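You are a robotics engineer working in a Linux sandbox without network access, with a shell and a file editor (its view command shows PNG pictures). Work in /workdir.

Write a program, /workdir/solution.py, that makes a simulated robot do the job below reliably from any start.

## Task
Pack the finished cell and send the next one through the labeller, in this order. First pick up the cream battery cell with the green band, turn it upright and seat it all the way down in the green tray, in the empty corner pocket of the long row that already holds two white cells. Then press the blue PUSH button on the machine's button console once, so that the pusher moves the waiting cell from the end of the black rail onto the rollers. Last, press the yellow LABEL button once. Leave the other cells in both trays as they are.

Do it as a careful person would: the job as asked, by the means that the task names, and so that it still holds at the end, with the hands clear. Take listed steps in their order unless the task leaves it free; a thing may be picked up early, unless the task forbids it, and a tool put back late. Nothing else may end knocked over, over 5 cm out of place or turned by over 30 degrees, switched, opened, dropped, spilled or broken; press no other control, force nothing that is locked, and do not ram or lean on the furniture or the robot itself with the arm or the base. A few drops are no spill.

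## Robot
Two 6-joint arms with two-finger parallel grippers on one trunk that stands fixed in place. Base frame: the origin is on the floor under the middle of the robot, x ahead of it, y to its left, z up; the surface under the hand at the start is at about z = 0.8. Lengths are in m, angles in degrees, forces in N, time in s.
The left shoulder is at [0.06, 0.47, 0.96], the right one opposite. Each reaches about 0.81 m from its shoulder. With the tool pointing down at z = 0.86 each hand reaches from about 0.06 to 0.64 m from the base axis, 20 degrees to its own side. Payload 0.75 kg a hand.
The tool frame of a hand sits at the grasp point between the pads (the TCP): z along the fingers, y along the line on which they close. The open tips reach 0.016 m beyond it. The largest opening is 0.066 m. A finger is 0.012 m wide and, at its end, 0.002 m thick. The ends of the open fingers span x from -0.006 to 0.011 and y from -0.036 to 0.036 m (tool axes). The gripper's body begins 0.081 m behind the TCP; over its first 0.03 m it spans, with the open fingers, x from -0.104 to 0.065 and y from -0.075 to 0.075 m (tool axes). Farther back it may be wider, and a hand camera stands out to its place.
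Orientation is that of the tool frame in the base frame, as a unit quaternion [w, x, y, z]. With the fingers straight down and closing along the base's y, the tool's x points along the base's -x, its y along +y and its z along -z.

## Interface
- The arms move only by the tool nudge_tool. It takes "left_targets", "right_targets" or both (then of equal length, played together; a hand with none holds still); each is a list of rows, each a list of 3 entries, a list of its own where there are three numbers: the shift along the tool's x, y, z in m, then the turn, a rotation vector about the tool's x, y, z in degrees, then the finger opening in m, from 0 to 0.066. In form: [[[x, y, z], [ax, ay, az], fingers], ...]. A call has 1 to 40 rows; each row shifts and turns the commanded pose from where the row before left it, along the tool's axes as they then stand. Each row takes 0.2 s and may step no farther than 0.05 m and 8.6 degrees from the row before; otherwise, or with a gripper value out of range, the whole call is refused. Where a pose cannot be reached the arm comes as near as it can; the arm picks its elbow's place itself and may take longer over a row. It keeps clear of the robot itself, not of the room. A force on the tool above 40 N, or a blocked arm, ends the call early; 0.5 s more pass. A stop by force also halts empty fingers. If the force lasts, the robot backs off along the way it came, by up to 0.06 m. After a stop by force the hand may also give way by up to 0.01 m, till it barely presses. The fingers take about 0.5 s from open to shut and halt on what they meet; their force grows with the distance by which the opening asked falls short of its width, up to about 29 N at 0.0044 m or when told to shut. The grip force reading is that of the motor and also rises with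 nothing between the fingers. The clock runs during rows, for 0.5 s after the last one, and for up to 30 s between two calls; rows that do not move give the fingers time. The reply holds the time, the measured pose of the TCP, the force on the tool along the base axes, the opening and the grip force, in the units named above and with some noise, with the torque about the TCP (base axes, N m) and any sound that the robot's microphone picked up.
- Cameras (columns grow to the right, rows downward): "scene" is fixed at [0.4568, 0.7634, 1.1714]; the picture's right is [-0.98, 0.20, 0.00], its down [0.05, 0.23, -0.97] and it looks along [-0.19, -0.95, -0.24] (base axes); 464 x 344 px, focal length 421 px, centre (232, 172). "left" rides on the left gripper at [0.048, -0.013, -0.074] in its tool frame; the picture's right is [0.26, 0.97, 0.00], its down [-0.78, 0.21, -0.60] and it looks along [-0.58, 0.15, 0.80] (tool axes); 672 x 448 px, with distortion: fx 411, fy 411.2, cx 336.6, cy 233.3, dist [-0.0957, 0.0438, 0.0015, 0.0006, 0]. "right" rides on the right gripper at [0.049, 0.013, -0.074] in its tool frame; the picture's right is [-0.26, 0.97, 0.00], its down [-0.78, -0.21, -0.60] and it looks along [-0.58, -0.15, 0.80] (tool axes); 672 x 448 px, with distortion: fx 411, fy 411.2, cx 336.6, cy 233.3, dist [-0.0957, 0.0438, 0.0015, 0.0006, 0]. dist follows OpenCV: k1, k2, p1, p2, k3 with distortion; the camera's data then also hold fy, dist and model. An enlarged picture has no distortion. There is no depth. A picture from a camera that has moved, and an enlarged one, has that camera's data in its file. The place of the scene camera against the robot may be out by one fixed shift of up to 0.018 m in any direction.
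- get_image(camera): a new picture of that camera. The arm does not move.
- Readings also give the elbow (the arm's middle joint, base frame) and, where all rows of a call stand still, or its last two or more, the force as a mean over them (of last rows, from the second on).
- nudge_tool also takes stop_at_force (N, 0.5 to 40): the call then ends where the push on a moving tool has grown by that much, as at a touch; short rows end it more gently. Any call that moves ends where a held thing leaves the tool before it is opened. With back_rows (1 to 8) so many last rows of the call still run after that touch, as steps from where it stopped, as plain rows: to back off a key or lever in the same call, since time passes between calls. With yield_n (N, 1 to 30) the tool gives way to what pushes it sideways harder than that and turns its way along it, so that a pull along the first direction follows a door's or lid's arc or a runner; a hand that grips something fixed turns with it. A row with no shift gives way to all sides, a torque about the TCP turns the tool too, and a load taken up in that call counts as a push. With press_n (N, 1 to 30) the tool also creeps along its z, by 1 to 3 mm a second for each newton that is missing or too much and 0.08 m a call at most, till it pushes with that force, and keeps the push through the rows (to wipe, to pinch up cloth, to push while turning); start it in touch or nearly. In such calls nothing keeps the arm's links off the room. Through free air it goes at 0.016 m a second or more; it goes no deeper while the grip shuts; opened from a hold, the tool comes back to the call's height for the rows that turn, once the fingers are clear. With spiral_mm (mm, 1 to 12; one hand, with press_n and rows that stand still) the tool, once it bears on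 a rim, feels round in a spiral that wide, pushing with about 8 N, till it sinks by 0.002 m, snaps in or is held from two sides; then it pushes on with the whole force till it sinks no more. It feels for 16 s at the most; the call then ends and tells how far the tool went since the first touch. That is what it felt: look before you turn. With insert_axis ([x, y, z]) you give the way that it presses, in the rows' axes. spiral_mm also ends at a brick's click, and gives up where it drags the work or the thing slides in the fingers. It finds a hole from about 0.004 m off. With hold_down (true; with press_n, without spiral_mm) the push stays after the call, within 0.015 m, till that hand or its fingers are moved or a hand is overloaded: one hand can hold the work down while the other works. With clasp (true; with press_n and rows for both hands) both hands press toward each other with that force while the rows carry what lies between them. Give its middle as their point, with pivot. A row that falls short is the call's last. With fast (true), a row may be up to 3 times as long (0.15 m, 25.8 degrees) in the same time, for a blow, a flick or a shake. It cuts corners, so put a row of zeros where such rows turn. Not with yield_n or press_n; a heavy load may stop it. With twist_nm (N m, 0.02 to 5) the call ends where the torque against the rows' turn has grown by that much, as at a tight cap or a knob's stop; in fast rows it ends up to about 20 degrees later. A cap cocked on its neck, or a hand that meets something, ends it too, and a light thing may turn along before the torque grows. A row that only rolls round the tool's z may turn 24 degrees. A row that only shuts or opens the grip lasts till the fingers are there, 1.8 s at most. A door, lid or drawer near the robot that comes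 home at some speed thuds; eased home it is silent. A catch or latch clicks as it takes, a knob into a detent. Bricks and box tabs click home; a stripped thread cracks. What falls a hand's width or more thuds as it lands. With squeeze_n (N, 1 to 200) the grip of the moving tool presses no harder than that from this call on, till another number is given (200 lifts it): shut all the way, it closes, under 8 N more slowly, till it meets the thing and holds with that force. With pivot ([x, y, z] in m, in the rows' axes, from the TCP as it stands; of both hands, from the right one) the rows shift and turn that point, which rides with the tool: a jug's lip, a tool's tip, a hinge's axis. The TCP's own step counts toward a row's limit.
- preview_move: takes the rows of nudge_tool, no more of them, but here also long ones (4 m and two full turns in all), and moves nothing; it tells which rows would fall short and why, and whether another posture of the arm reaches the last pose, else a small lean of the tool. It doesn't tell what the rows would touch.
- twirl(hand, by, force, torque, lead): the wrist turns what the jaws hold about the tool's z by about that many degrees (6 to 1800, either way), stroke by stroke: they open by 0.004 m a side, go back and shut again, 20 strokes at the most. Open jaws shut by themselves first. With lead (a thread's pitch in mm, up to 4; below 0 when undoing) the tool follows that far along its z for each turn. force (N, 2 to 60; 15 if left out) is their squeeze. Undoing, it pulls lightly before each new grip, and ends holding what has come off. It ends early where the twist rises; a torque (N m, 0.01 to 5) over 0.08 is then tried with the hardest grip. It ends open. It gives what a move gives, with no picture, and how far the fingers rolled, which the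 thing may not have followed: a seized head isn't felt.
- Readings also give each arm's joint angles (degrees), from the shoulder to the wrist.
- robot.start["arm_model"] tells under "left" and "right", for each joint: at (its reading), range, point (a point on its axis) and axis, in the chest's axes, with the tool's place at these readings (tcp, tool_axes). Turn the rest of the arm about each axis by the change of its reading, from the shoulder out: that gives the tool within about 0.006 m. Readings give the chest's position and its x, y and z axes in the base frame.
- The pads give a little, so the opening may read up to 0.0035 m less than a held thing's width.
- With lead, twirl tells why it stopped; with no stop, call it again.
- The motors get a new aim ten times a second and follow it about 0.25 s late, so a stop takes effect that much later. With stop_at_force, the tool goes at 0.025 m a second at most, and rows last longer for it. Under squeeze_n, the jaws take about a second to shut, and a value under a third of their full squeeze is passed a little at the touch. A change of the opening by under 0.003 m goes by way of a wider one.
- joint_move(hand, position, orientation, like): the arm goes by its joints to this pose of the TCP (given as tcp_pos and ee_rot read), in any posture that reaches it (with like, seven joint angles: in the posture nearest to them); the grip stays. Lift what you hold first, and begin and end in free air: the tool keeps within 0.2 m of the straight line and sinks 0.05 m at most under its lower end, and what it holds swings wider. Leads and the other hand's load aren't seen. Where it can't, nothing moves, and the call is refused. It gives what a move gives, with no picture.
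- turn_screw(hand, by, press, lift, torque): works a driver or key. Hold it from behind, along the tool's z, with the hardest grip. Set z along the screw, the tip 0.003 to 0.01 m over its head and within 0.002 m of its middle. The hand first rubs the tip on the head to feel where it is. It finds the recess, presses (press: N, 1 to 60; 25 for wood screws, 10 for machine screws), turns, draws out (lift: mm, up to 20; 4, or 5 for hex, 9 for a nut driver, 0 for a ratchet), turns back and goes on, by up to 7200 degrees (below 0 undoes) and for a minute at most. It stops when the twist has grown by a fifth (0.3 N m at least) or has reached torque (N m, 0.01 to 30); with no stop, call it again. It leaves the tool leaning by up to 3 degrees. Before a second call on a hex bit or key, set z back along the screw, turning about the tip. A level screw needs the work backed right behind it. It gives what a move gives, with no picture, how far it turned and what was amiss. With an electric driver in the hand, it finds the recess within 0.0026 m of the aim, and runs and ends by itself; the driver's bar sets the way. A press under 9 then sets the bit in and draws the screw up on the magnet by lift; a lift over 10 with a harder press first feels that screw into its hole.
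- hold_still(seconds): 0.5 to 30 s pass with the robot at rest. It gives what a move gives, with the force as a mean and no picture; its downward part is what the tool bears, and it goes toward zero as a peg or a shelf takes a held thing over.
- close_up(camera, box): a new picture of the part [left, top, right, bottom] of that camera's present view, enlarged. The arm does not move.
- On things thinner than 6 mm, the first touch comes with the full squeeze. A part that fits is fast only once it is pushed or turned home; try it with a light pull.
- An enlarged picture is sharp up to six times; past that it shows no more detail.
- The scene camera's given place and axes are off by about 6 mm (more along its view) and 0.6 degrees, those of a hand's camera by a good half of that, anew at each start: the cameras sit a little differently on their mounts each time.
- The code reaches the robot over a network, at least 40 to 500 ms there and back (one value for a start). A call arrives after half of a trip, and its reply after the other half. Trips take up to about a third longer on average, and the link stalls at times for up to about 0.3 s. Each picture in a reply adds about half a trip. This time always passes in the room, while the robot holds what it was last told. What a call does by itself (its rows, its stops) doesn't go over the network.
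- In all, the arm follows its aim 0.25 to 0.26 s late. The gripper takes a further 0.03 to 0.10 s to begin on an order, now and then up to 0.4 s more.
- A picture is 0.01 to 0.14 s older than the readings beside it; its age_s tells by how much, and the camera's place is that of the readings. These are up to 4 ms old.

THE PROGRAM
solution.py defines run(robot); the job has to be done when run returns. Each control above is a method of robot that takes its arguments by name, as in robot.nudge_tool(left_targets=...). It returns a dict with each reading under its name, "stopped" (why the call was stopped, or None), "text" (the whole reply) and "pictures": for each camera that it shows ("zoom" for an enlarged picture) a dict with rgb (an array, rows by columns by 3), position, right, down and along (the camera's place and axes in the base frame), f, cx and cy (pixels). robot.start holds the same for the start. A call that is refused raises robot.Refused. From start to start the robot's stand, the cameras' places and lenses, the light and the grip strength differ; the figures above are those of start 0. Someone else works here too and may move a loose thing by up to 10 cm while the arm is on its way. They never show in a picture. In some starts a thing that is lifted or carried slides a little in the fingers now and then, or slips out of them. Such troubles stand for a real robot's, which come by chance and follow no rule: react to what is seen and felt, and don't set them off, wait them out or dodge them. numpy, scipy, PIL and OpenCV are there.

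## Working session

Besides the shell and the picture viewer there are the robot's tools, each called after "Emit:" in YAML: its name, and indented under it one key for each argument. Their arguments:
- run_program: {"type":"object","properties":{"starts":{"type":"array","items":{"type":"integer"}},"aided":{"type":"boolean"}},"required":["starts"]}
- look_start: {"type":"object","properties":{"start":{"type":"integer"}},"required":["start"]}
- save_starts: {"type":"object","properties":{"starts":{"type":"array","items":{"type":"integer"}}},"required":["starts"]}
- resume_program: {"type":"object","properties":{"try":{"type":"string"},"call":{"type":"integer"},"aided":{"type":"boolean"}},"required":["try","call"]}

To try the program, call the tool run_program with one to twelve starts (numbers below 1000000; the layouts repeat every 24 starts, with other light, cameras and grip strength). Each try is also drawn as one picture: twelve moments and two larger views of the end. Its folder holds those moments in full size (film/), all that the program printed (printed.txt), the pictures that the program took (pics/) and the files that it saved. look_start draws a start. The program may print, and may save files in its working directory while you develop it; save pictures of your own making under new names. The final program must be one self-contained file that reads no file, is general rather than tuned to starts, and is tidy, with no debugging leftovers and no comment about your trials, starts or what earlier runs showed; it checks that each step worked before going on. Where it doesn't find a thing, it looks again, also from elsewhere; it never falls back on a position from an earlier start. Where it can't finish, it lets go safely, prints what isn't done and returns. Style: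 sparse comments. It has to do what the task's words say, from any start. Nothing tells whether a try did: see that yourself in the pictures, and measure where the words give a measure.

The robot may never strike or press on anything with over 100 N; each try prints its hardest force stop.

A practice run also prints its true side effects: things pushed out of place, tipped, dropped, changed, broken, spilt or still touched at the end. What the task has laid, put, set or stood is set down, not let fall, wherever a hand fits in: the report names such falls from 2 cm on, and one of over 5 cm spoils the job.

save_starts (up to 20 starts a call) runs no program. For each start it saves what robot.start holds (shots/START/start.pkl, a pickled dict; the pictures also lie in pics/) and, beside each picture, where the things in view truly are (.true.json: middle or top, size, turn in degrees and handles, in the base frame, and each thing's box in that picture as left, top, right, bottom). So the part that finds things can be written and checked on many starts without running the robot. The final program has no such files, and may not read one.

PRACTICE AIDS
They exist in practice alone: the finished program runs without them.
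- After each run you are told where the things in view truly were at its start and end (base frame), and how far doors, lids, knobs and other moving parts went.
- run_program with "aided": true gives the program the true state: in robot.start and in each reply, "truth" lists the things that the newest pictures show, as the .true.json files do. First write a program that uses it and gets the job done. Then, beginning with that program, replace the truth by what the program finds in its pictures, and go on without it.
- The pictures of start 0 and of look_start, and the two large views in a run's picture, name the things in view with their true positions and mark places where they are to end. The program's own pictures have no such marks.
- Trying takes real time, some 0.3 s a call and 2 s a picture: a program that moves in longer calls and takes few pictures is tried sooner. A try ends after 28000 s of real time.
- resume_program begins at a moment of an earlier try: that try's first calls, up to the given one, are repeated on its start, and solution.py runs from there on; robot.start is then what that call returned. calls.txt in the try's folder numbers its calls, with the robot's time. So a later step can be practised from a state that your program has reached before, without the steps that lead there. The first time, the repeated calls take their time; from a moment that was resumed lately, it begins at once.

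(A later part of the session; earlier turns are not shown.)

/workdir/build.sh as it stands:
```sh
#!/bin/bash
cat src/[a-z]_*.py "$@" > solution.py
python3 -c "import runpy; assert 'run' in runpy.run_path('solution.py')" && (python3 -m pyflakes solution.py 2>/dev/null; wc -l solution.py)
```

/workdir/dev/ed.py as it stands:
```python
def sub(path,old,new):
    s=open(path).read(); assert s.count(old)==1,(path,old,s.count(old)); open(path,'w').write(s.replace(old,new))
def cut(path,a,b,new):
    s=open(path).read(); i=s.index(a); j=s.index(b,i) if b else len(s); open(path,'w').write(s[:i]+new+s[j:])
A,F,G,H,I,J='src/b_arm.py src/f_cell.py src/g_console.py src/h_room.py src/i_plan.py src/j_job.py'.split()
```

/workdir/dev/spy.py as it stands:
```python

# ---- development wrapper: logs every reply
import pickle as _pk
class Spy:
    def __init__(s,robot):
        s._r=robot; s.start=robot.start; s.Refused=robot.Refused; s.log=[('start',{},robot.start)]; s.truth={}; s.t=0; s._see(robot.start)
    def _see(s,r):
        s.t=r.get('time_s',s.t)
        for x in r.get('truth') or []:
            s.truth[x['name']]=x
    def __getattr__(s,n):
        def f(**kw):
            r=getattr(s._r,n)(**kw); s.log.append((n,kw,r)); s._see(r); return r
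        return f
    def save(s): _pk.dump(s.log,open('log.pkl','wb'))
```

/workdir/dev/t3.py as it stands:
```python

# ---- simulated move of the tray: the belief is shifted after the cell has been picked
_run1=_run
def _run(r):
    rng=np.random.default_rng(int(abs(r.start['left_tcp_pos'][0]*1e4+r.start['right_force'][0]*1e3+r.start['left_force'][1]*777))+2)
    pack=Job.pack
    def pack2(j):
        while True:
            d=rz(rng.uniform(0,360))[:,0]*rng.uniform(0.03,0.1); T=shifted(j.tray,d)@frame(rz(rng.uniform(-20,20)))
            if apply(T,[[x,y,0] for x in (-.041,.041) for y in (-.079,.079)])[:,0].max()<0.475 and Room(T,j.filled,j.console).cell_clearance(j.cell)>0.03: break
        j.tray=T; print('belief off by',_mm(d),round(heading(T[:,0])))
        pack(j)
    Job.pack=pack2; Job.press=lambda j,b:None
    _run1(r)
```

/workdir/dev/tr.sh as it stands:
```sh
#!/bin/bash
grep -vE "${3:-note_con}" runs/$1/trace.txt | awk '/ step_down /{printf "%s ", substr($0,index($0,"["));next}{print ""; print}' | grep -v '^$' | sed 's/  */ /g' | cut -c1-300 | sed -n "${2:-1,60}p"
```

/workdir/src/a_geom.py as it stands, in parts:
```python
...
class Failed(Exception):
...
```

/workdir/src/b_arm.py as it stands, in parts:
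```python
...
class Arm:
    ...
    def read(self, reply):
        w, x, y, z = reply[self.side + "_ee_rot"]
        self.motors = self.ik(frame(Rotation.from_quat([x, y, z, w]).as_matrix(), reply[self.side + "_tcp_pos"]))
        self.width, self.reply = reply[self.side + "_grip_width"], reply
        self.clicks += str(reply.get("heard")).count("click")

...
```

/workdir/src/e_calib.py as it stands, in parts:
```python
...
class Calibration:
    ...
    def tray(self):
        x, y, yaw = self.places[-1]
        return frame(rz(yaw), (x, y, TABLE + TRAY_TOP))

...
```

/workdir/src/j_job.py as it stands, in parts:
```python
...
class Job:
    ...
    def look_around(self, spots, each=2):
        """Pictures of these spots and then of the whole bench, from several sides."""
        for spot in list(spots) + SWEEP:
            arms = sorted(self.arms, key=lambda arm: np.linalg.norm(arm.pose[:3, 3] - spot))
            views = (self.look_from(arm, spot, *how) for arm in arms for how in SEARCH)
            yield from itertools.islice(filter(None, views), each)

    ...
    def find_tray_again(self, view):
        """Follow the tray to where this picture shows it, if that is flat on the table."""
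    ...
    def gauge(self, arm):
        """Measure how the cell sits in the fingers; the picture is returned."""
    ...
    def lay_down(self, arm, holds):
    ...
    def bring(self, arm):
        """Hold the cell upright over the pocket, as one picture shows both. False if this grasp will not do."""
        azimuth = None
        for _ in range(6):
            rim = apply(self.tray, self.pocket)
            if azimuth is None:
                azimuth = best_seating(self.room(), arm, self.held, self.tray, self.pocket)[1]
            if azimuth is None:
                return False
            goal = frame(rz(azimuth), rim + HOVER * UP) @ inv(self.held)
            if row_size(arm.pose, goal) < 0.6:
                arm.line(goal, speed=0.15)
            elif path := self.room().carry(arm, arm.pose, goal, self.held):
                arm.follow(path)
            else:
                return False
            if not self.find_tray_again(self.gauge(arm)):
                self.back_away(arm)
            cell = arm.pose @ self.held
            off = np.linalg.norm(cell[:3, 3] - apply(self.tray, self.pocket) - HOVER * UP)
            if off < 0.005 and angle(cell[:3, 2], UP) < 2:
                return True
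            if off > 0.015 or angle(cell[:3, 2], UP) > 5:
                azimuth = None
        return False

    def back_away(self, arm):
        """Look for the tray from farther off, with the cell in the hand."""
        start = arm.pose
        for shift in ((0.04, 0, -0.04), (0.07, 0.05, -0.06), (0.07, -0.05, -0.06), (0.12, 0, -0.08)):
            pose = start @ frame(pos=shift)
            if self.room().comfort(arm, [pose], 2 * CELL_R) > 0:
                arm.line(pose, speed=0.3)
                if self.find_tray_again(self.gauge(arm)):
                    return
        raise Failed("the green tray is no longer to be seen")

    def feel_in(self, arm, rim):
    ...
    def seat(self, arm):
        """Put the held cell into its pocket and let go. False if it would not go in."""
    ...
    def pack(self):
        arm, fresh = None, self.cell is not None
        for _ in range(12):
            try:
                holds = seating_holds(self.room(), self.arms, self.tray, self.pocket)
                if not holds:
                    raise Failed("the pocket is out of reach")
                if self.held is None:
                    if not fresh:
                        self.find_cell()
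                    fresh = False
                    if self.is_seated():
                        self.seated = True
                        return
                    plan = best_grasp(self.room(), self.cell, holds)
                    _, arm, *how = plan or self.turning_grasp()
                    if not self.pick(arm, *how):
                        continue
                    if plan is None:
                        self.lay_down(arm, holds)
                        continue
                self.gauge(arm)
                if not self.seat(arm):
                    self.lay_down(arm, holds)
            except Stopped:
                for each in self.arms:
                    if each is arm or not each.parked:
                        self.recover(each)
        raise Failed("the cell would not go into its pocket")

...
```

```bash
cd /workdir && cat src/e_calib.py src/f_cell.py src/g_console.py src/h_room.py src/i_plan.py
```

```text
# ---------------------------------------------------------------- calibration

def finger_outline(width):
    """Points on the outline of both fingertips in the tool frame, with the way along the outline."""
    edges = np.array([[[12.3, 12.0, -4.0], [8.3, 2.9, 16.0]],
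                      [[8.3, 0.4, 16.0], [-1.6, 0.4, 16.0]],
                      [[-1.6, 0.4, 16.0], [-12.1, 3.3, -14.0]]]) / 1000 + [0, width / 2, 0]
    t = np.linspace(0.15, 0.85, 8)[:, None]
    pts, ways = [], []
    for side in (-1, 1):
        for a, b in edges * [1, side, 1]:
            pts.append(a + (b - a) * t)
            ways.append(np.tile(-side * unit(b - a), (len(t), 1)))
    return np.vstack(pts), np.vstack(ways)


def find_fingers(views, mount):
    """Edge pixels and normals of the open fingertips, which stay dark in all pictures of one hand."""
    view, img = views[0], np.max([v.rgb.mean(-1) for v in views], 0)
    pts, ways = finger_outline(OPEN)
    local = apply(inv(mount), pts)
    normal = unit((view.pixels(apply(inv(mount), pts + 1e-4 * ways)) - view.pixels(local))[:, ::-1] * [1, -1])
    grid = np.array(list(itertools.product(np.arange(-12, 12.1, 1.0) / 1000, repeat=3)))
    px = view.pixels(local + grid[:, None])
    light = np.minimum(img, 130)
    px = px[(sample(light, px + 3 * normal) - sample(light, px - 3 * normal)).sum(1).argmax()]
    offset, fall = falling_edges(-img, px, normal, 5)
    ok = fall > 25
    return (view, pts[ok], (px + normal * offset[:, None])[ok], normal[ok]) if ok.sum() > 28 else None


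class Calibration:
    """Joint offsets and camera mounts that make all sightings of the tray and the fingertips agree."""

    SIGHT = np.r_[0.0007, 0.0007, 0.0009, np.radians([0.35, 0.35, 0.25])]
    PRIOR = np.r_[1.2, 1.0, 1.2, 2.5, 2.0, 2.5, [0.004] * 3, np.radians([0.3] * 3)]

    def __init__(self, arms):
        self.arms, self.sightings, self.fingers = arms, [], {}
        self.places, self.cost = [], 0.0

    @property
    def tray(self):
        x, y, yaw = self.places[-1]
        return frame(rz(yaw), (x, y, TABLE + TRAY_TOP))

    def misfit(self, x, sightings):
        errors = {arm: x[12 * i:12 * i + 12] for i, arm in enumerate(self.arms)}
        mounts = {arm: arm.given_mount @ twist(e[6:]) for arm, e in errors.items()}
        places = x[12 * len(self.arms):].reshape(-1, 3)
        out = [e / self.PRIOR for e in errors.values()]
        for arm, motors, seen, k in sightings:
            place = frame(rz(places[k, 2]), (*places[k, :2], TABLE + TRAY_TOP))
            E = inv(place) @ arm.fk(motors + errors[arm][:6]) @ mounts[arm] @ seen
            out.append(np.r_[E[:3, 3], E[[2, 0, 1], [1, 2, 0]]] / self.SIGHT)
        for arm, (view, pts, hit, normal) in self.fingers.items():
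            err = ((view.pixels(apply(inv(mounts[arm]), pts)) - hit) * normal).sum(1)
            out.append(np.arcsinh(err) / 2.5)
        return np.concatenate(out)

    def solve(self, sightings, places):
        x = np.concatenate([np.r_[a.offsets, a.mount_error] for a in self.arms] + list(places))
        scale = np.r_[np.tile(self.PRIOR, len(self.arms)), np.tile([0.01, 0.01, 2], len(places))]
        return least_squares(self.misfit, x, args=(sightings,), x_scale=scale, max_nfev=8)

    def adopt(self, fit):
        for i, arm in enumerate(self.arms):
            arm.offsets, arm.mount_error = fit.x[12 * i:12 * i + 6], fit.x[12 * i + 6:12 * i + 12]
        self.places, self.cost = list(fit.x[12 * len(self.arms):].reshape(-1, 3)), fit.cost

    def add_tray(self, arm, view, seen):
        """Take in a sighting; one that does not fit the last place of the tray gives it a new place."""
        now = view.pose @ seen
        if self.places and now[:3, 0] @ self.tray[:3, 0] < 0:
            seen, now = seen @ frame(rz(180)), now @ frame(rz(180))
        sightings = self.sightings + [(arm, view.motors, seen, len(self.places) - 1)]
        fit = self.solve(sightings, self.places) if self.places else None
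        if fit is None or fit.cost > self.cost + 25:
            sightings[-1] = (arm, view.motors, seen, len(self.places))
            fit = self.solve(sightings, self.places + [np.r_[now[:2, 3], heading(now[:, 0])]])
        self.sightings = sightings
        self.adopt(fit)
        return seen

# ---------------------------------------------------------------- the labelled cell
# A cell's frame has its origin in the middle of its foot and z toward the banded end.

LABEL_FOOT, BAND_LOW, BAND_MID, BAND_HIGH = 0.0047, 0.0548, 0.0585, 0.0621
LABEL_R, CAP_RING, CAP_HEIGHT = 0.0109, 0.00758, 0.070
LEVEL, UPRIGHT, LEANING = (0,), (90, -90), (-30, -15, 15, 30, 45, 60, 75)
# Ways to rest: the height of the support, the angles of the axis, and how far outside the tray the band may be.
RESTS = [(TABLE, LEVEL, 0, 1), (TABLE, UPRIGHT, 0, 1), (TABLE, LEANING, -0.05, 0.05), (SEAT, UPRIGHT, -1, 0),
         (TABLE + TRAY_TOP, LEVEL, -1, 0.025), (TABLE + TRAY_TOP, UPRIGHT, -1, 0), (TABLE + TRAY_TOP - 0.005, LEANING, -1, 0.03)]


def cell_frame(foot, axis, across=None):
    x = unit(np.cross(np.eye(3)[abs(axis).argmin()] if across is None else across, axis))
    return frame(np.c_[x, np.cross(axis, x), axis], foot)


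def middle(cell):
    return apply(cell, [0, 0, CELL_L / 2])


def lowest(cell):
    return cell[2, 3] + min(CELL_L * cell[2, 2], 0) - CELL_R * np.linalg.norm(cell[:2, 2])


def cell_colours(view):
    """Per pixel: how yellow it is, how much like the green band, and how bright."""
    if not hasattr(view, "cell_colours"):
        r, g, b = np.moveaxis(view.rgb, -1, 0)
        yellow = (np.minimum(r, g) - b) / (view.rgb.max(-1) + 20)
        band = np.clip((yellow - 0.2) / 0.12, 0, 1) * np.clip(((g - r) / (g + 20) + 0.03) / 0.05, 0, 1)
        view.cell_colours = np.clip(yellow, 0, 0.45), band, np.log(view.rgb.mean(-1) + 15)
    return view.cell_colours


def facing(foot, axis):
    """For cells in the camera's frame: the side toward the camera, the way across it, and the angle to the limb."""
    eye = (foot * axis).sum(-1, keepdims=True) * axis - foot
    reach = np.linalg.norm(eye, axis=-1, keepdims=True) + 1e-9
    return eye / reach, np.cross(axis, eye / reach), np.arccos(np.minimum(CELL_R / reach, 1))


def cell_scores(view, foot, axis):
    """How well the colours fit each of many cell poses (camera frame); a good fit is above 1."""
    yellow, band, bright = cell_colours(view)
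    front, across, limb = facing(foot, axis)

    def at(img, heights, turns, radius=CELL_R):
        h, t = (a.ravel() for a in np.meshgrid(heights, turns))
        a = (t * limb if radius >= CELL_R else t * np.ones_like(limb))[..., None]
        pts = foot[:, None] + h[:, None] * axis[:, None] + radius * (np.cos(a) * front[:, None] + np.sin(a) * across[:, None])
        return sample(img, view.pixels(pts)).mean(1)

    cream = np.minimum(yellow / 0.14, 1) * (1 - band)
    label = np.linspace(LABEL_FOOT + 0.004, BAND_LOW - 0.004, 5)
    spread, circle = np.linspace(-0.7, 0.7, 5), np.arange(8) * np.pi / 4
    score = at(band, [BAND_LOW + 0.002, BAND_HIGH - 0.002], spread) + at(cream, label, spread)
    score -= at(cream + band, label, [-1, 1], CELL_R + 0.003) + 0.5 * at(cream + band, [-0.004, CELL_L - 0.003], spread)
    cap = at(bright, [CELL_L], circle, 0.009) - at(bright, [CELL_L], circle, 0.006)
    return score + 0.5 * np.clip(cap, 0, 1) * (((foot + CELL_L * axis) * axis).sum(1) < 0)


def cell_edges(cell):
    """Visible edges of a cell (camera frame): points, tangents, ways out, and which of them ring the terminal."""
    foot, axis = cell[:3, 3], cell[:3, 2]
    front, across, limb = facing(foot, axis)
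    radial = lambda a: np.cos(a)[:, None] * front + np.sin(a)[:, None] * across
    h = np.tile(np.linspace(LABEL_FOOT + 0.002, BAND_HIGH - 0.001, 20), 2)[:, None]
    side, arc, rim = radial(np.repeat([-1, 1], 20) * limb), radial(np.linspace(-0.8, 0.8, 12) * limb), radial(np.arange(32) * np.pi / 16)
    parts = [(foot + h * axis + LABEL_R * side, side * 0 + axis, side)]
    for height, way in ((LABEL_FOOT, -1), (BAND_LOW, -1), (BAND_HIGH, 1)):
        parts.append((foot + height * axis + LABEL_R * arc, np.cross(axis, arc), arc * 0 + way * axis))
    parts.append((foot + CAP_HEIGHT * axis + CAP_RING * rim, np.cross(axis, rim), rim))
    pts, along, out = (np.vstack(p) for p in zip(*parts))
    return pts, along, out, np.arange(len(pts)) >= len(pts) - len(rim)


def fit_cell(view, cell, prior):
    """Refine a cell's pose (camera frame) on its edges, with the residuals of `prior`; and the share that fits."""
    yellow, _, bright = cell_colours(view)
    scale = view.K[0, 0] / np.linalg.norm(middle(cell))
    pivot = frame(pos=(0, 0, CELL_L / 2))
    for reach in np.maximum(np.array([0.003, 0.002, 0.001, 0.0007]) * scale, (3, 3, 2, 2)):
        pts, along, out, cap = cell_edges(cell)
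        px, normal = view.outline(pts, along, out)
        offset, fall = np.where(cap, falling_edges(-0.15 * bright, px, normal, reach), falling_edges(yellow, px, normal, reach))
        hit = px + normal * offset[:, None]
        shown = view.inside(px, 3) & (~cap | (unit(pts[-1]) @ cell[:3, 2] < -0.35))
        ok = shown & (fall > 0.02)
        if ok.sum() < 20:
            return cell, 0.0
        weight = np.clip(fall[ok] / 0.06, 0, 1)

        def moved(v):
            return cell @ pivot @ twist(np.r_[v, 0]) @ inv(pivot)

        def misfit(v):
            T = moved(v)
            err = ((view.pixels(cell_edges(T)[0][ok]) - hit[ok]) * normal[ok]).sum(1)
            return np.r_[weight * np.arcsinh(err), prior(T)]

        fit = least_squares(misfit, np.zeros(5), loss="soft_l1", x_scale=[0.001] * 3 + [0.02] * 2, max_nfev=12)
        cell = moved(fit.x)
    return cell, (abs(fit.fun[:ok.sum()]) < weight * 1.2).sum() / max(shown.sum(), 60)


def best_cell(view, foot, axis, prior, tries=1):
    """The best of many guesses (camera frame), refined, and its merit; None if it is no likeness."""
    scores, best = cell_scores(view, foot, axis), (None, 0)
    for _ in range(tries):
        k = scores.argmax()
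        if scores[k] < 0.6:
            break
        cell, share = fit_cell(view, cell_frame(foot[k], axis[k]), prior)
        score = cell_scores(view, cell[None, :3, 3], cell[None, :3, 2])[0]
        merit = share + score - 0.1 * np.sum(np.square(prior(cell)))
        if share > 0.4 and score > 0.7 and (best[0] is None or merit > best[1]):
            best = cell, merit
        scores[np.linalg.norm(foot - foot[k], axis=1) < 0.002] = 0
    return best


def find_held_cell(view, mount):
    """The cell between the fingers, in the tool frame, or None."""
    lean, slide, depth = (a.ravel()[:, None] for a in np.meshgrid(
        np.radians(np.arange(-30, 150, 3)), np.arange(0.002, 0.056, 0.002), np.arange(-0.004, 0.019, 0.002)))
    axis = np.hstack([np.sin(lean), 0 * lean, -np.cos(lean)])
    foot = [0.003, 0, 0] + depth * np.hstack([np.cos(lean), 0 * lean, np.sin(lean)]) - (CELL_L - slide) * axis

    def prior(T):
        held = mount @ T
        return [apply(held, [0, 0, 0.05])[1] / 0.001, held[1, 2] / 0.015]

    cell, _ = best_cell(view, apply(inv(mount), foot), axis @ mount[:3, :3], prior, tries=4)
    return None if cell is None else cell_frame(apply(mount, cell[:3, 3]), mount[:3, :3] @ cell[:3, 2], (0, 1, 0))


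def outside_tray(tray, spot):
    return (abs(apply(inv(tray), spot)[:2]) - TRAY_HALF).max()


def resting_guesses(view, blob, floor, rise, step):
    """Feet and axes of cells that rise from the floor by this angle and show their band at about this blob."""
    s, c = np.sin(np.radians(rise)), np.cos(np.radians(rise))
    z = floor + CELL_R * c + max(BAND_MID * s, (BAND_MID - CELL_L) * s)
    band = np.r_[np.median(view.on_plane(blob, z + 0.6 * CELL_R * c), 0)[:2], z]
    spots = band + lattice((-0.012, -0.012, 0), (0.012, 0.012, 0), step)
    ways = ring(1 if abs(rise) == 90 else round(0.144 / step)) * c + UP * s
    axis = np.repeat(ways, len(spots), 0)
    return band, np.tile(spots, (len(ways), 1)) - BAND_MID * axis, axis


def find_resting_cell(view, tray):
    """The cell lying, standing or leaning on the table or the tray, in the base frame, or None."""
    found, back = [], inv(view.pose)
    for blob, (floor, rises, near, far) in itertools.product(blobs(cell_colours(view)[1] > 0.5, 25)[:4], RESTS):
        leaning = rises is LEANING
        guesses = [resting_guesses(view, blob, floor, rise, 0.004 if leaning else 0.002) for rise in rises]
        guesses = [g for g in guesses if near < outside_tray(tray, g[0]) < far and np.hypot(*(g[0] - view.pose[:3, 3])[:2]) < 0.6]
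        if not guesses:
            continue
        _, foot, axis = (np.vstack(part) for part in zip(*guesses))

        def prior(T):
            W = view.pose @ T
            if leaning:
                return [(lowest(W) - floor) / 0.003, 1.0]
            if rises is LEVEL:
                return [(apply(W, BAND_MID * UP)[2] - CELL_R - floor) / 0.0015, W[2, 2] / 0.015]
            return [(middle(W)[2] - CELL_L / 2 - floor) / 0.0015, *W[:2, 2] / 0.015]

        cell, merit = best_cell(view, apply(back, foot), axis @ back[:3, :3].T, prior, tries=1 + leaning)
        if cell is not None:
            found.append((merit, view.pose @ cell))
    return max(found, key=lambda f: f[0])[1] if found else None


# ---------------------------------------------------------------- the button console
# Its frame lies on top of the blue button, with x toward the display and the yellow button at -y.

BUTTON_TOP, BUTTON_PITCH = 0.061, 0.040
PUSH, LABEL = 0, 1
BUTTONS = np.array([[0, 0, 0], [0, -BUTTON_PITCH, 0]])
CONSOLE_AND_MACHINE = [((-0.038, -0.21, -1), (0.085, 0.07, -0.008)),  # the console
                       ((-0.02, -0.2, -1), (0.085, -0.145, 0.027)),  # its emergency stop and main switch
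                       ((-0.022, 0.095, -1), (0.085, 0.27, -0.033)),  # the infeed tray
                       ((-0.012, 0.105, -1), (0.085, 0.27, 0.014)),  # its cells
                       ((-0.04, 0.27, -1), (1, 1, 0.05)),  # the bench beyond that
                       ((-0.032, -0.33, -1), (0.2, -0.232, 0.22)),  # the near post with its beam
                       ((-0.04, -1, -1), (1, -0.33, 0.05)),  # the bench beyond that
                       ((0.13, -1, -1), (1, 1, 0.26))]  # the machine


def button_spots(view):
    """The middles of all blue, yellow and green things that could be buttons."""
    r, g, b = np.moveaxis(view.rgb, -1, 0)
    masks = ((b > 1.5 * r + 15) & (b > 1.15 * g + 5),
             (r > 1.7 * b + 25) & (g > 1.3 * b + 15) & (r > 0.97 * g) & (g > 0.55 * r),
             (g > 1.5 * r + 15) & (g > 1.2 * b + 5))
    spots = []
    for mask in masks:
        spots.append([])
        for blob in blobs(mask, 30):
            pts = view.on_plane(blob, TABLE + BUTTON_TOP - 0.002)
            centre, sides, _ = cv2.minAreaRect(pts[:, :2].astype(np.float32))
            if view.inside(blob).all() and 0.013 < min(sides) < 0.024 and max(sides) < 0.032:
                spots[-1].append(np.r_[centre, TABLE + BUTTON_TOP])
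    return spots


def find_console(view):
    """The console, from its blue, yellow and green buttons in a row, or None."""
    rows = [(abs(np.linalg.norm(yellow - blue) - BUTTON_PITCH) + np.linalg.norm(green + blue - 2 * yellow), blue, yellow)
            for blue, yellow, green in itertools.product(*button_spots(view))]
    misfit, blue, yellow = min(rows, key=lambda row: row[0], default=(1, None, None))
    return frame(rz(heading(blue - yellow) - 90), blue) if misfit < 0.01 else None



# ---------------------------------------------------------------- keeping clear

HAND_BODY = np.vstack([lattice((-0.03, -0.075, -0.111), (0.03, 0.075, -0.081)),
                       lattice((0.03, -0.035, -0.115), (0.065, 0.035, -0.078)),
                       lattice((-0.105, -0.023, -0.14), (-0.03, 0.023, -0.094))])
LINK_RADIUS = 0.04


@functools.cache
def finger_points(width):
    return np.array([(x, side * y, 0.016 - back) for back in np.linspace(0, 0.096, 9) for side in (-1, 1)
                     for x in (max(-0.0016 - 0.35 * back, -0.022), min(0.0083 + 0.2 * back, 0.022))
                     for y in (width / 2, width / 2 + 0.003 + 0.42 * back)])


class Room:
    """Boxes that stand for what the arms have to keep clear of."""

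    def __init__(self, tray, filled, console):
        self.boxes = []
        self.add(np.eye(4), (-1, -1, 0), (0.19, 1, TABLE + 0.035))
        self.add(np.eye(4), (-0.08, -0.08, 0), (0.08, 0.08, 2))
        if tray is None or console is None:
            self.add(np.eye(4), (0, -1, 0), (1, 1, TABLE + 0.09))
            self.add(np.eye(4), (0.48, -1, 0), (1, 1, TABLE + 0.28))
            return
        self.add(tray, (*-TRAY_HALF, -1), (*TRAY_HALF, 0))
        for pocket in POCKETS[filled]:
            self.add(tray, pocket - [CELL_R, CELL_R, 1], pocket + [CELL_R, CELL_R, CELL_L - POCKET_DEPTH])
        for low, high in CONSOLE_AND_MACHINE:
            self.add(console, low, high)

    def add(self, place, low, high):
        self.boxes.append((inv(place), (np.add(low, high)) / 2, np.subtract(high, low) / 2))

    def distance(self, pts):
        back, centre, half = (np.array(part) for part in zip(*self.boxes))
        beyond = abs(pts @ back[:, :3, :3].transpose(0, 2, 1) + (back[:, :3, 3] - centre)[:, None]) - half[:, None]
        return (np.linalg.norm(np.maximum(beyond, 0), axis=-1) + np.minimum(beyond.max(-1), 0)).min(0)

    def cell_clearance(self, cell):
        return self.distance(apply(cell, np.linspace(0.005, CELL_L - 0.005, 5)[:, None] * UP)).min() - CELL_R

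    def clearance(self, arm, q, width, held=None):
        """The least distance of the hand, the forearm and a held cell from anything. Fingers may go near the table."""
        T = arm.fk(q)
        wrist = T[:3, 3] - arm.hand * T[:3, 2]
        elbow = wrist - arm.fore * rz(arm.sign * q[0]) @ ry(q[1] + q[2])[:, 2]
        links = np.vstack([np.linspace(apply(T, [0, 0, -0.13]), wrist, 3), np.linspace(wrist, elbow, 8)])
        fingers, body = apply(T, finger_points(width)), apply(T, HAND_BODY)
        gaps = [self.distance(np.vstack([fingers, body])).min(), self.distance(links).min() - LINK_RADIUS,
                fingers[:, 2].min() - TABLE + 0.015, body[:, 2].min() - TABLE, links[:, 2].min() - TABLE - LINK_RADIUS]
        if held is not None:
            gaps += [self.cell_clearance(T @ held), lowest(T @ held) - TABLE]
        return min(gaps)

    def comfort(self, arm, poses, width, margin=0.005):
        """Above 0 if the arm can take these poses; 1 with ample room, in its joints and around it."""
        postures = [arm.ik(T) for T in poses]
        slack = min(min(arm.slack(q) / 10, (q[2] - 20) / 50, (q[4] - 5) / 35) for q in postures)
        return min(slack, 1, *((self.clearance(arm, q, width) - margin) / 0.015 for q in postures if slack > 0))

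    def raised(self, arm, poses, margin, width, held=None):
        """Postures for a path, raised no more than it takes to keep the margin; None if that is out of reach."""
        lifts = []
        for T in poses:
            lift = 0.0
            while (gap := self.clearance(arm, arm.ik(shifted(T, lift * UP)), width, held)) < margin:
                lift += max(margin - gap, 0.004)
                if lift > 0.2:
                    return None
            lifts.append(lift)
        lifts = ndimage.uniform_filter1d(ndimage.maximum_filter1d(lifts, 5), 3)
        path = [arm.ik(shifted(T, lift * UP)) for T, lift in zip(poses, lifts)]
        ends = [arm.ik(poses[0]), arm.ik(poses[-1])]
        smooth = abs(np.diff(path, axis=0)).max() < 40
        return path + ends[1:] if smooth and min(map(arm.slack, path)) > min(0, *map(arm.slack, ends)) - 2 else None

    def route(self, arm, start, goal, width):
        """Postures that lead an empty hand to the goal, or None."""
        poses = [arm.fk(q) for q in np.linspace(start, goal, 6 + int(abs(goal - start).max() / 5))]
        return self.raised(arm, poses, 0.03, width) or self.raised(arm, poses, 0.015, width)

    def carry(self, arm, start, goal, held):
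        """Postures that take a held cell low over the table, turning it early or late as suits the arm; or None."""
        first, last, grip = arm.ik(start), arm.ik(goal), middle(held)
        a, b = apply(start, grip), apply(goal, grip)
        t = np.linspace(0, 1, 12 + int(abs(last - first).max() / 5))
        paths = []
        for early in (0.4, 0.2, 0, -0.2, -0.4):
            turn, move = (np.clip((t - max(e, 0)) / (1 - abs(e)), 0, 1) for e in (-early, early))
            turns = [arm.fk(first + (last - first) * k)[:3, :3] for k in turn]
            poses = [frame(R, a + (b - a) * k - R @ grip) for R, k in zip(turns, move)]
            paths.append(self.raised(arm, poses, 0.013, 2 * CELL_R, held))
        return max(filter(None, paths), key=lambda path: min(map(arm.slack, path)), default=None)


# ---------------------------------------------------------------- planning
# `held` is the cell's frame in the tool frame, so that the tool's pose is the cell's times its inverse.

RELEASE, NARROW = 0.044, 0.034
TIP = np.array([0.0033, 0, 0.016])


def lying(centre, azimuth):
    """A cell on its side with its foot toward the azimuth."""
    return frame(rz(azimuth) @ ry(-90), centre) @ frame(pos=(0, 0, -CELL_L / 2))


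def hold(lean, height=0.055, flip=0):
    """A grasp at this height of the cell, with the fingers leaning from square toward its foot."""
    tool = frame(hand_rot(0, lean) @ rz(flip), (CELL_L / 2 - height, 0, 0.009))
    return inv(tool) @ lying((0, 0, 0), 0)


def as_resting(cell, roll=0):
    """The cell's frame, turned about its axis from y level; nearly level or upright counts as quite so."""
    axis = cell[:3, 2]
    axis = unit(axis * (UP if abs(axis[2]) > 0.99 else [1, 1, abs(axis[2]) > 0.1]))
    across = rz(0 if abs(axis[2]) > 0.7 else heading(-axis))[:, 1]
    return cell_frame(middle(cell) - CELL_L / 2 * axis, axis, across) @ frame(rz(roll))


def backed_off(T, share=1.0):
    return shifted(T, share * (0.03 * UP - 0.035 * T[:3, 2]))


def camera_at(arm, target, azimuth, tilt, distance):
    """The tool pose that shows the target just above the fingertips."""
    R, mount = hand_rot(azimuth, tilt), arm.mount
    return frame(R, target - R @ apply(mount, distance * unit(np.array([0, -0.18, 1]))))


def grasp_comfort(room, arm, cell, held, width, margin=0.005):
    grasp = cell @ inv(held)
    return room.comfort(arm, [grasp, backed_off(grasp)], width, margin)


def best_seating(room, arm, held, tray, pocket):
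    """How well the arm can seat the cell as held, and at which azimuth; facing the tray shows it best."""
    rim = apply(tray, pocket)
    inward = heading(rim - tray[:3, 3])
    options = [(grasp_comfort(room, arm, frame(rz(a), rim - POCKET_DEPTH * UP), held, RELEASE), a) for a in range(0, 360, 10)]
    return max(((c + 0.1 * (np.cos(np.radians(a - inward)) - 1), a) for c, a in options if c > 0), default=(-1, None))


def seating_holds(room, arms, tray, pocket):
    """The arms and grasps that can seat the cell, each with its merit."""
    options = [(best_seating(room, arm, hold(lean), tray, pocket)[0] - 0.015 * abs(lean - 35), arm, hold(lean))
               for arm in arms for lean in (35, 29, 42, 50)]
    return [option for option in options if option[0] > -0.5]


def best_grasp(room, cell, holds):
    """The merit, arm, hold, roll and opening of the best way to take the cell."""
    for width, rolls in ((OPEN, [0]), (NARROW, [0]), (NARROW, [-15, 15])):
        options = [(merit + comfort, arm, held, roll, width) for merit, arm, held in holds
                   for roll in (range(0, 360, 15) if abs(cell[2, 2]) > 0.7 else rolls)
                   if (comfort := grasp_comfort(room, arm, as_resting(cell, roll), held, width, margin=0)) > 0.1]
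        if options:
            return max(options, key=lambda option: option[0])
    return None


def free_places(room, near):
    """Poses of the cell lying on free table, nearest first."""
    spots = lattice((0.29, -0.3, TABLE + CELL_R), (0.41, 0.35, TABLE + CELL_R), 0.04)
    for spot in sorted(spots, key=lambda p: np.linalg.norm(p - near)):
        for azimuth in range(0, 360, 30):
            if room.cell_clearance(lying(spot, azimuth)) > 0.03:
                yield lying(spot, azimuth)


def best_laying(room, arm, start, held, holds):
    """Where to lay a held cell so that it can be taken afresh with one of these holds, and the way there."""
    fallback = None
    for cell in free_places(room, apply(start, middle(held))):
        for place in (cell, cell @ frame(rz(180))):
            if grasp_comfort(room, arm, place, held, RELEASE) < 0.4:
                continue
            after = best_grasp(room, cell, holds)
            merit = after[0] if after else -1
            if fallback is None or merit > fallback[0]:
                if path := room.carry(arm, start, shifted(place, 0.015 * UP) @ inv(held), held):
                    fallback = merit, place, path
            if fallback and (fallback[0] > 1.4 or not holds):
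                return fallback
    return fallback


def pressing_pose(R, spot):
    """The tool pose that puts the lowest edge of the shut fingertips on the spot."""
    return frame(R, spot - R @ (TIP - [0.005 * np.clip(5 * R[2, 0], -1, 1), 0, 0]))


def best_pressing(room, arms, console):
    """The arm and the orientation that suit both buttons best."""
    options, buttons = [], apply(console, BUTTONS)
    for arm, azimuth, tilt in itertools.product(arms, range(-90, 91, 10), range(0, 46, 5)):
        R = hand_rot(azimuth, tilt)
        comfort = room.comfort(arm, [pressing_pose(R, b + h * UP) for b in buttons for h in (0.008, 0.04)], 0.0)
        if comfort > 0:
            twisted = abs(arm.ik(pressing_pose(R, buttons.mean(0)))[3])
            options.append((comfort - 0.007 * tilt - 0.004 * twisted, arm, R))
    if not options:
        raise Failed("the buttons are out of reach")
    return max(options, key=lambda option: option[0])[1:]
```

```bash
cd /workdir && ls runs | tail -12; cat runs/040_start6/printed.txt; ls runs/040_start6/pics | grep png | tail -8; dev/tr.sh 040_start6 1,200 'note_con' | tail -30
```

```text
039_start0
039_start1
039_start2
039_start3
039_start4
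039_start5
040_start10
040_start3
040_start6
040_start7
040_start8
040_start9
belief off by [-79.7 -49.5   0. ] -16
Not done: seat the cream cell in the green tray; press PUSH; press LABEL (the green tray is no longer to be seen).
cpu 20 heard [] {'pick': 1, 'feel_in': 0, 'lay_down': 1, 'recover': 0, 'back_away': 1, 'EXC': 1}
039_left.png
041_left.png
046_left.png
050_left.png
053_left.png
055_left.png
058_left.png
060_left.png
22 t89 note_cell True [375.4 198.1 811.4] 90 0.0 ([0.38, 0.195, 0.811], 0.0, 90)
22 t89 survey [array([ 0.2, 0.3, -0.3, -1.9, 1.8, 1.1]), array([ 0.9, 0.3, -0.2, -1. , -0.6, 1.6])] n 8 1 cost 12.5 tray [386.9 13.2 826. ] con [515.4 34.5 861. ] 1.2
25 t105 note_cell True [376.3 198.3 809.7] 90 -0.01 ([0.38, 0.195, 0.811], 0.0, 90)
28 t111 note_cell True [376.3 198.4 810.2] 90 -0.01 ([0.38, 0.195, 0.811], 0.0, 90)
30 t115 note_cell True [376.2 198.2 810.1] 90 -0.01 ([0.38, 0.195, 0.811], 0.0, 90)
33 t122 pick True left [ 52. 44. 74. -21. 91. 147.] 0.0202 ([0.381, 0.195, 0.824], 0.0, 90)
34 t122 gauge [-39.2 -0. 38. ] [47.1 0. ]
37 t135 gauge [-40.4 -0.1 39.4] [46.9 0.1]
37 t135 find_tray_again False [307.2 -36.3 826. ]
39 t140 gauge [-40.3 0. 39.4] [46.9 0.1]
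39 t140 find_tray_again False [307.2 -36.3 826. ]
41 t145 gauge [-40.4 0.4 39. ] [47.1 -0.2]
41 t145 find_tray_again False [307.2 -36.3 826. ]
43 t151 gauge [-40.4 -0.2 39.3] [47. 0.3]
43 t151 find_tray_again False [307.2 -36.3 826. ]
45 t156 gauge [-40.4 -0.2 39.3] [47. 0.3]
45 t156 find_tray_again False [307.2 -36.3 826. ]
45 t156 EXC back_away Failed('the green tray is no longer to be seen')
[ 0.3 1.1 11.1] [0.4 0.9 8.9] [0.1 0.3 7.1] [-0.4 0. 5.1] [-0.2 -0.4 2.9] [-0.7 2. -0.6] [-0.5 0.5 0.2] [ 0.8 -0.1 -0.2] 
58 t191 lay_down 
```

```bash
cd /workdir && python3 -c "
from PIL import Image
import glob
fs=sorted(glob.glob('runs/040_start6/pics/*left.png'))
print(fs)
fs=[f for f in fs if 36<=int(f.split('/')[-1][:3])]
ims=[Image.open(f).convert('RGB').resize((448,299)) for f in fs[-6:]]
W=Image.new('RGB',(448*3,299*2))
for i,im in enumerate(ims): W.paste(im,(448*(i%3),299*(i//3)))
W.save('/tmp/m40.png')
"
```

```text
['runs/040_start6/pics/000_left.png', 'runs/040_start6/pics/005_left.png', 'runs/040_start6/pics/008_left.png', 'runs/040_start6/pics/011_left.png', 'runs/040_start6/pics/015_left.png', 'runs/040_start6/pics/035_left.png', 'runs/040_start6/pics/039_left.png', 'runs/040_start6/pics/041_left.png', 'runs/040_start6/pics/046_left.png', 'runs/040_start6/pics/050_left.png', 'runs/040_start6/pics/053_left.png', 'runs/040_start6/pics/055_left.png', 'runs/040_start6/pics/058_left.png', 'runs/040_start6/pics/060_left.png']
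```

View /tmp/m40.png

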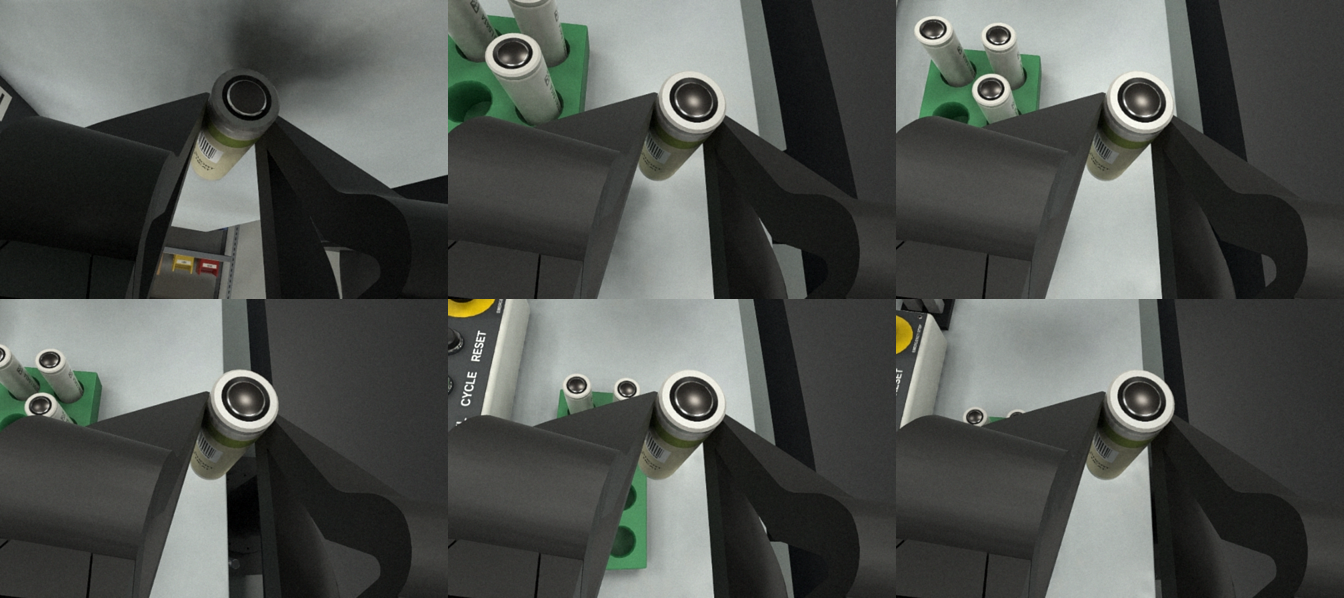

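```bash
cd /workdir && python3 - <<'E'
exec(open('dev/ed.py').read())
sub(J,'''            if not self.find_tray_again(self.gauge(arm)):
                self.back_away(arm)
''','''            if not (self.find_tray_again(self.gauge(arm)) or self.back_away(arm)):
                return False
''')
sub(J,'''"""Look for the tray from farther off, with the cell in the hand."""''','''"""Look for the tray from farther off, with the cell in the hand. False if it is not seen."""''')
sub(J,'((0.04, 0, -0.04), (0.07, 0.05, -0.06), (0.07, -0.05, -0.06), (0.12, 0, -0.08))','((0.02, 0, -0.05), (0.02, 0, -0.12), (0.03, 0.05, -0.14), (0.03, -0.05, -0.14), (0.1, 0, -0.1))')
sub(J,'''                if self.find_tray_again(self.gauge(arm)):
                    return
        raise Failed("the green tray is no longer to be seen")
''','''                if self.find_tray_again(self.gauge(arm)):
                    return True
        return False
''')
sub(J,'''                if not self.seat(arm):
                    self.lay_down(arm, holds)
''','''                if not self.seat(arm):
                    self.lay_down(arm, holds)
                    if not any(map(self.find_tray_again, self.look_around([self.tray[:3, 3]]))):
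                        raise Failed("the green tray is no longer to be seen")
''')
E
./build.sh dev/spy.py dev/trace.py dev/t3.py
```

```text
1459 solution.py
```

Emit:
run_program:
  starts: [6,11,13]
  aided: true

```text
start 6: the program ran to its end; ended at 191 s after 62 calls; force stops 0; side effects: none; picture: runs/041_start6/film.png
truly, at the start (base frame, m): labelled cell middle [0.38, 0.195, 0.811], turned 0.0 degrees; green finished tray pocket two top [0.371, 0.067, 0.803], turned 180.0 degrees; blue push button middle [0.517, 0.031, 0.857], slid to -0.0 (shut 0.0, open 0.003); yellow label button middle [0.517, -0.009, 0.857], slid to -0.0 (shut 0.0, open 0.003); stock cell middle [0.371, -0.047, 0.838], turned -90.0 degrees; stock cell middle [0.371, -0.009, 0.838], turned -90.0 degrees; stock cell middle [0.409, -0.047, 0.838], turned -90.0 degrees; green finished tray middle [0.39, 0.01, 0.813], turned 180.0 degrees; red emergency stop middle [0.517, -0.142, 0.877], slid to 0.0 (shut 0.0, open 0.006); new cell middle [0.519, 0.191, 0.838], turned -99.0 degrees; new cell middle [0.519, 0.153, 0.838], turned -61.0 degrees; new cell middle [0.519, 0.229, 0.838], turned 94.0 degrees; black reset button middle [0.517, -0.089, 0.857], slid to -0.0 (shut 0.0, open 0.003); green cycle button middle [0.517, -0.049, 0.857], slid to -0.0 (shut 0.0, open 0.003); new cell middle [0.519, 0.267, 0.838], turned -111.0 degrees; blue returned cell middle [0.557, 0.191, 0.838], turned -70.0 degrees
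truly, at the end (base frame, m): labelled cell middle [0.372, 0.066, 0.838], turned 29.0 degrees; green finished tray pocket two top [0.371, 0.066, 0.803], turned -180.0 degrees; new cell middle [0.519, 0.267, 0.838], turned -111.0 degrees; new cell middle [0.519, 0.229, 0.838], turned 94.0 degrees; red tester probe middle [0.522, 0.48, 0.856], slid to 0.0 (shut 0.0, open 0.013); cleaning brush middle [0.52, -0.37, 0.817], turned -96.0 degrees; new cell middle [0.519, 0.191, 0.838], turned -99.0 degrees; red emergency stop middle [0.517, -0.142, 0.877], slid to 0.0 (shut 0.0, open 0.006); stock cell middle [0.371, -0.048, 0.838], turned -90.0 degrees; new cell middle [0.557, 0.267, 0.838], turned 129.0 degrees; new cell middle [0.519, 0.153, 0.838], turned -61.0 degrees
truly, parts that move: blue push button slides from 0 (shut) to 3 (open) mm: -0 at the start, -0 to -0 on the way, -0 at the end; yellow label button slides from 0 (shut) to 3 (open) mm: -0 at the start, -0 to -0 on the way, -0 at the end; red emergency stop slides from 0 (shut) to 6 (open) mm: 0 at the start, 0 to 0 on the way, 0 at the end; black reset button slides from 0 (shut) to 3 (open) mm: -0 at the start, -0 to -0 on the way, -0 at the end; green cycle button slides from 0 (shut) to 3 (open) mm: -0 at the start, -0 to -0 on the way, -0 at the end; red main switch turns from 0 (shut) to 90 (open) degrees: 90 at the start, 90 to 90 on the way, 90 at the end; red tester probe slides from 0 (shut) to 13 (open) mm: 0 at the start, 0 to 0 on the way, 0 at the end; white feed button slides from 0 (shut) to 3 (open) mm: -0 at the start, -0 to -0 on the way, -0 at the end
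belief off by [-79.7 -49.5   0. ] -17
cpu 19 heard [] {'pick': 1, 'feel_in': 1, 'lay_down': 0, 'recover': 0, 'back_away': 1, 'EXC': 0}

start 11: the program ran to its end; ended at 173 s after 56 calls; force stops 0; side effects: none; picture: runs/041_start11/film.png
truly, at the start (base frame, m): labelled cell middle [0.38, 0.145, 0.811], turned 0.0 degrees; green finished tray pocket two top [0.371, 0.017, 0.803], turned 180.0 degrees; blue push button middle [0.517, -0.019, 0.857], slid to -0.0 (shut 0.0, open 0.003); yellow label button middle [0.517, -0.059, 0.857], slid to -0.0 (shut 0.0, open 0.003); stock cell middle [0.371, -0.097, 0.838], turned -90.0 degrees; stock cell middle [0.371, -0.059, 0.838], turned -90.0 degrees; stock cell middle [0.409, -0.097, 0.838], turned -90.0 degrees; green finished tray middle [0.39, -0.04, 0.813], turned 180.0 degrees; green cycle button middle [0.517, -0.099, 0.857], slid to -0.0 (shut 0.0, open 0.003); red emergency stop middle [0.517, -0.192, 0.877], slid to 0.0 (shut 0.0, open 0.006); black reset button middle [0.517, -0.139, 0.857], slid to -0.0 (shut 0.0, open 0.003); white feed button middle [0.517, 0.021, 0.857], slid to -0.0 (shut 0.0, open 0.003); new cell middle [0.519, 0.103, 0.838], turned -61.0 degrees; new cell middle [0.519, 0.141, 0.838], turned -99.0 degrees; new cell middle [0.519, 0.179, 0.838], turned 94.0 degrees; new cell middle [0.519, 0.217, 0.838], turned -111.0 degrees
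truly, at the end (base frame, m): labelled cell middle [0.372, 0.016, 0.838], turned 20.0 degrees; green finished tray pocket two top [0.371, 0.016, 0.803], turned 180.0 degrees; blue push button middle [0.517, -0.019, 0.857], slid to -0.0 (shut 0.0, open 0.003); yellow label button middle [0.517, -0.059, 0.857], slid to -0.0 (shut 0.0, open 0.003); stock cell middle [0.371, -0.098, 0.838], turned -90.0 degrees; red emergency stop middle [0.517, -0.192, 0.877], slid to 0.0 (shut 0.0, open 0.006); stock cell middle [0.409, -0.098, 0.838], turned -90.0 degrees; stock cell middle [0.371, -0.06, 0.838], turned -90.0 degrees; new cell middle [0.519, 0.217, 0.838], turned -111.0 degrees; new cell middle [0.519, 0.179, 0.838], turned 94.0 degrees; cleaning brush middle [0.52, -0.42, 0.817], turned -96.0 degrees; black reset button middle [0.517, -0.139, 0.857], slid to -0.0 (shut 0.0, open 0.003)
truly, parts that move: blue push button slides from 0 (shut) to 3 (open) mm: -0 at the start, -0 to -0 on the way, -0 at the end; yellow label button slides from 0 (shut) to 3 (open) mm: -0 at the start, -0 to -0 on the way, -0 at the end; green cycle button slides from 0 (shut) to 3 (open) mm: -0 at the start, -0 to -0 on the way, -0 at the end; red emergency stop slides from 0 (shut) to 6 (open) mm: 0 at the start, 0 to 0 on the way, 0 at the end; black reset button slides from 0 (shut) to 3 (open) mm: -0 at the start, -0 to -0 on the way, -0 at the end; white feed button slides from 0 (shut) to 3 (open) mm: -0 at the start, -0 to -0 on the way, -0 at the end; red main switch turns from 0 (shut) to 90 (open) degrees: 90 at the start, 90 to 90 on the way, 90 at the end; red tester probe slides from 0 (shut) to 13 (open) mm: 0 at the start, 0 to 0 on the way, 0 at the end
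belief off by [-67.1   5.6   0. ] 15
cpu 18 heard [] {'pick': 1, 'feel_in': 1, 'lay_down': 0, 'recover': 0, 'back_away': 1, 'EXC': 0}

start 13: the program ran to its end; ended at 201 s after 58 calls; force stops 0; side effects: none; picture: runs/041_start13/film.png
truly, at the start (base frame, m): labelled cell middle [0.38, 0.145, 0.811], turned 0.0 degrees; green finished tray pocket two top [0.371, 0.017, 0.803], turned 180.0 degrees; blue push button middle [0.517, -0.019, 0.857], slid to -0.0 (shut 0.0, open 0.003); yellow label button middle [0.517, -0.059, 0.857], slid to -0.0 (shut 0.0, open 0.003); stock cell middle [0.371, -0.097, 0.838], turned -90.0 degrees; stock cell middle [0.371, -0.059, 0.838], turned -90.0 degrees; stock cell middle [0.409, -0.097, 0.838], turned -90.0 degrees; green finished tray middle [0.39, -0.04, 0.813], turned 180.0 degrees; red emergency stop middle [0.517, -0.192, 0.877], slid to 0.0 (shut 0.0, open 0.006); green cycle button middle [0.517, -0.099, 0.857], slid to -0.0 (shut 0.0, open 0.003); white feed button middle [0.517, 0.021, 0.857], slid to -0.0 (shut 0.0, open 0.003); black reset button middle [0.517, -0.139, 0.857], slid to -0.0 (shut 0.0, open 0.003); new cell middle [0.519, 0.103, 0.838], turned -61.0 degrees; new cell middle [0.519, 0.141, 0.838], turned -99.0 degrees; new cell middle [0.519, 0.179, 0.838], turned 94.0 degrees; new cell middle [0.519, 0.217, 0.838], turned -111.0 degrees
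truly, at the end (base frame, m): labelled cell middle [0.373, 0.019, 0.838], turned 110.0 degrees; green finished tray pocket two top [0.372, 0.018, 0.803], turned 180.0 degrees; blue push button middle [0.517, -0.019, 0.857], slid to -0.0 (shut 0.0, open 0.003); yellow label button middle [0.517, -0.059, 0.857], slid to -0.0 (shut 0.0, open 0.003); stock cell middle [0.371, -0.096, 0.838], turned -90.0 degrees; red emergency stop middle [0.517, -0.192, 0.877], slid to 0.0 (shut 0.0, open 0.006); stock cell middle [0.409, -0.096, 0.838], turned -90.0 degrees; stock cell middle [0.372, -0.058, 0.838], turned -90.0 degrees; new cell middle [0.519, 0.217, 0.838], turned -111.0 degrees; cleaning brush middle [0.52, -0.42, 0.817], turned -96.0 degrees; black reset button middle [0.517, -0.139, 0.857], slid to -0.0 (shut 0.0, open 0.003)
truly, parts that move: blue push button slides from 0 (shut) to 3 (open) mm: -0 at the start, -0 to -0 on the way, -0 at the end; yellow label button slides from 0 (shut) to 3 (open) mm: -0 at the start, -0 to -0 on the way, -0 at the end; red emergency stop slides from 0 (shut) to 6 (open) mm: 0 at the start, 0 to 0 on the way, 0 at the end; green cycle button slides from 0 (shut) to 3 (open) mm: -0 at the start, -0 to -0 on the way, -0 at the end; white feed button slides from 0 (shut) to 3 (open) mm: -0 at the start, -0 to -0 on the way, -0 at the end; black reset button slides from 0 (shut) to 3 (open) mm: -0 at the start, -0 to -0 on the way, -0 at the end; red main switch turns from 0 (shut) to 90 (open) degrees: 90 at the start, 90 to 90 on the way, 90 at the end
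belief off by [-21.4 -21.8   0. ] -8
cpu 18 heard [] {'pick': 1, 'feel_in': 1, 'lay_down': 0, 'recover': 0, 'back_away': 1, 'EXC': 0}
```

```bash
cd /workdir && cat dev/t1.py && ./build.sh dev/spy.py dev/trace.py dev/t1.py
```

```text
# ---- simulated slip: the grip opens once, somewhere on the carry
_run1=_run
def _run(r):
    rng=np.random.default_rng(int(abs(r.start['left_tcp_pos'][0]*1e4+r.start['right_force'][0]*1e3+r.start['left_force'][1]*777)))
    share=rng.uniform(0.1,1.0); state={'n':0}
    carry=Room.carry; follow=Arm.follow
    def carry2(self,*a):
        p=carry(self,*a); state['path']=p; return p
    def follow2(self,path,*a,**k):
        if path is state.get('path') and state['n']<1:
            state['n']+=1
            follow(self,path[:max(2,int(round(share*len(path))))],*a,**k)
            self.set_grip(0.034); self.send([self.aim]*3); self.set_grip(0.0); self.rest()
            print('DROP at share %.2f'%share,_mm(self.pose[:3,3]),'width',self.width)
            raise Stopped('slipped')
        return follow(self,path,*a,**k)
    Room.carry=carry2; Arm.follow=follow2
    def nopress(self,b): pass
    Job.press=nopress
    _run1(r)
1466 solution.py
```

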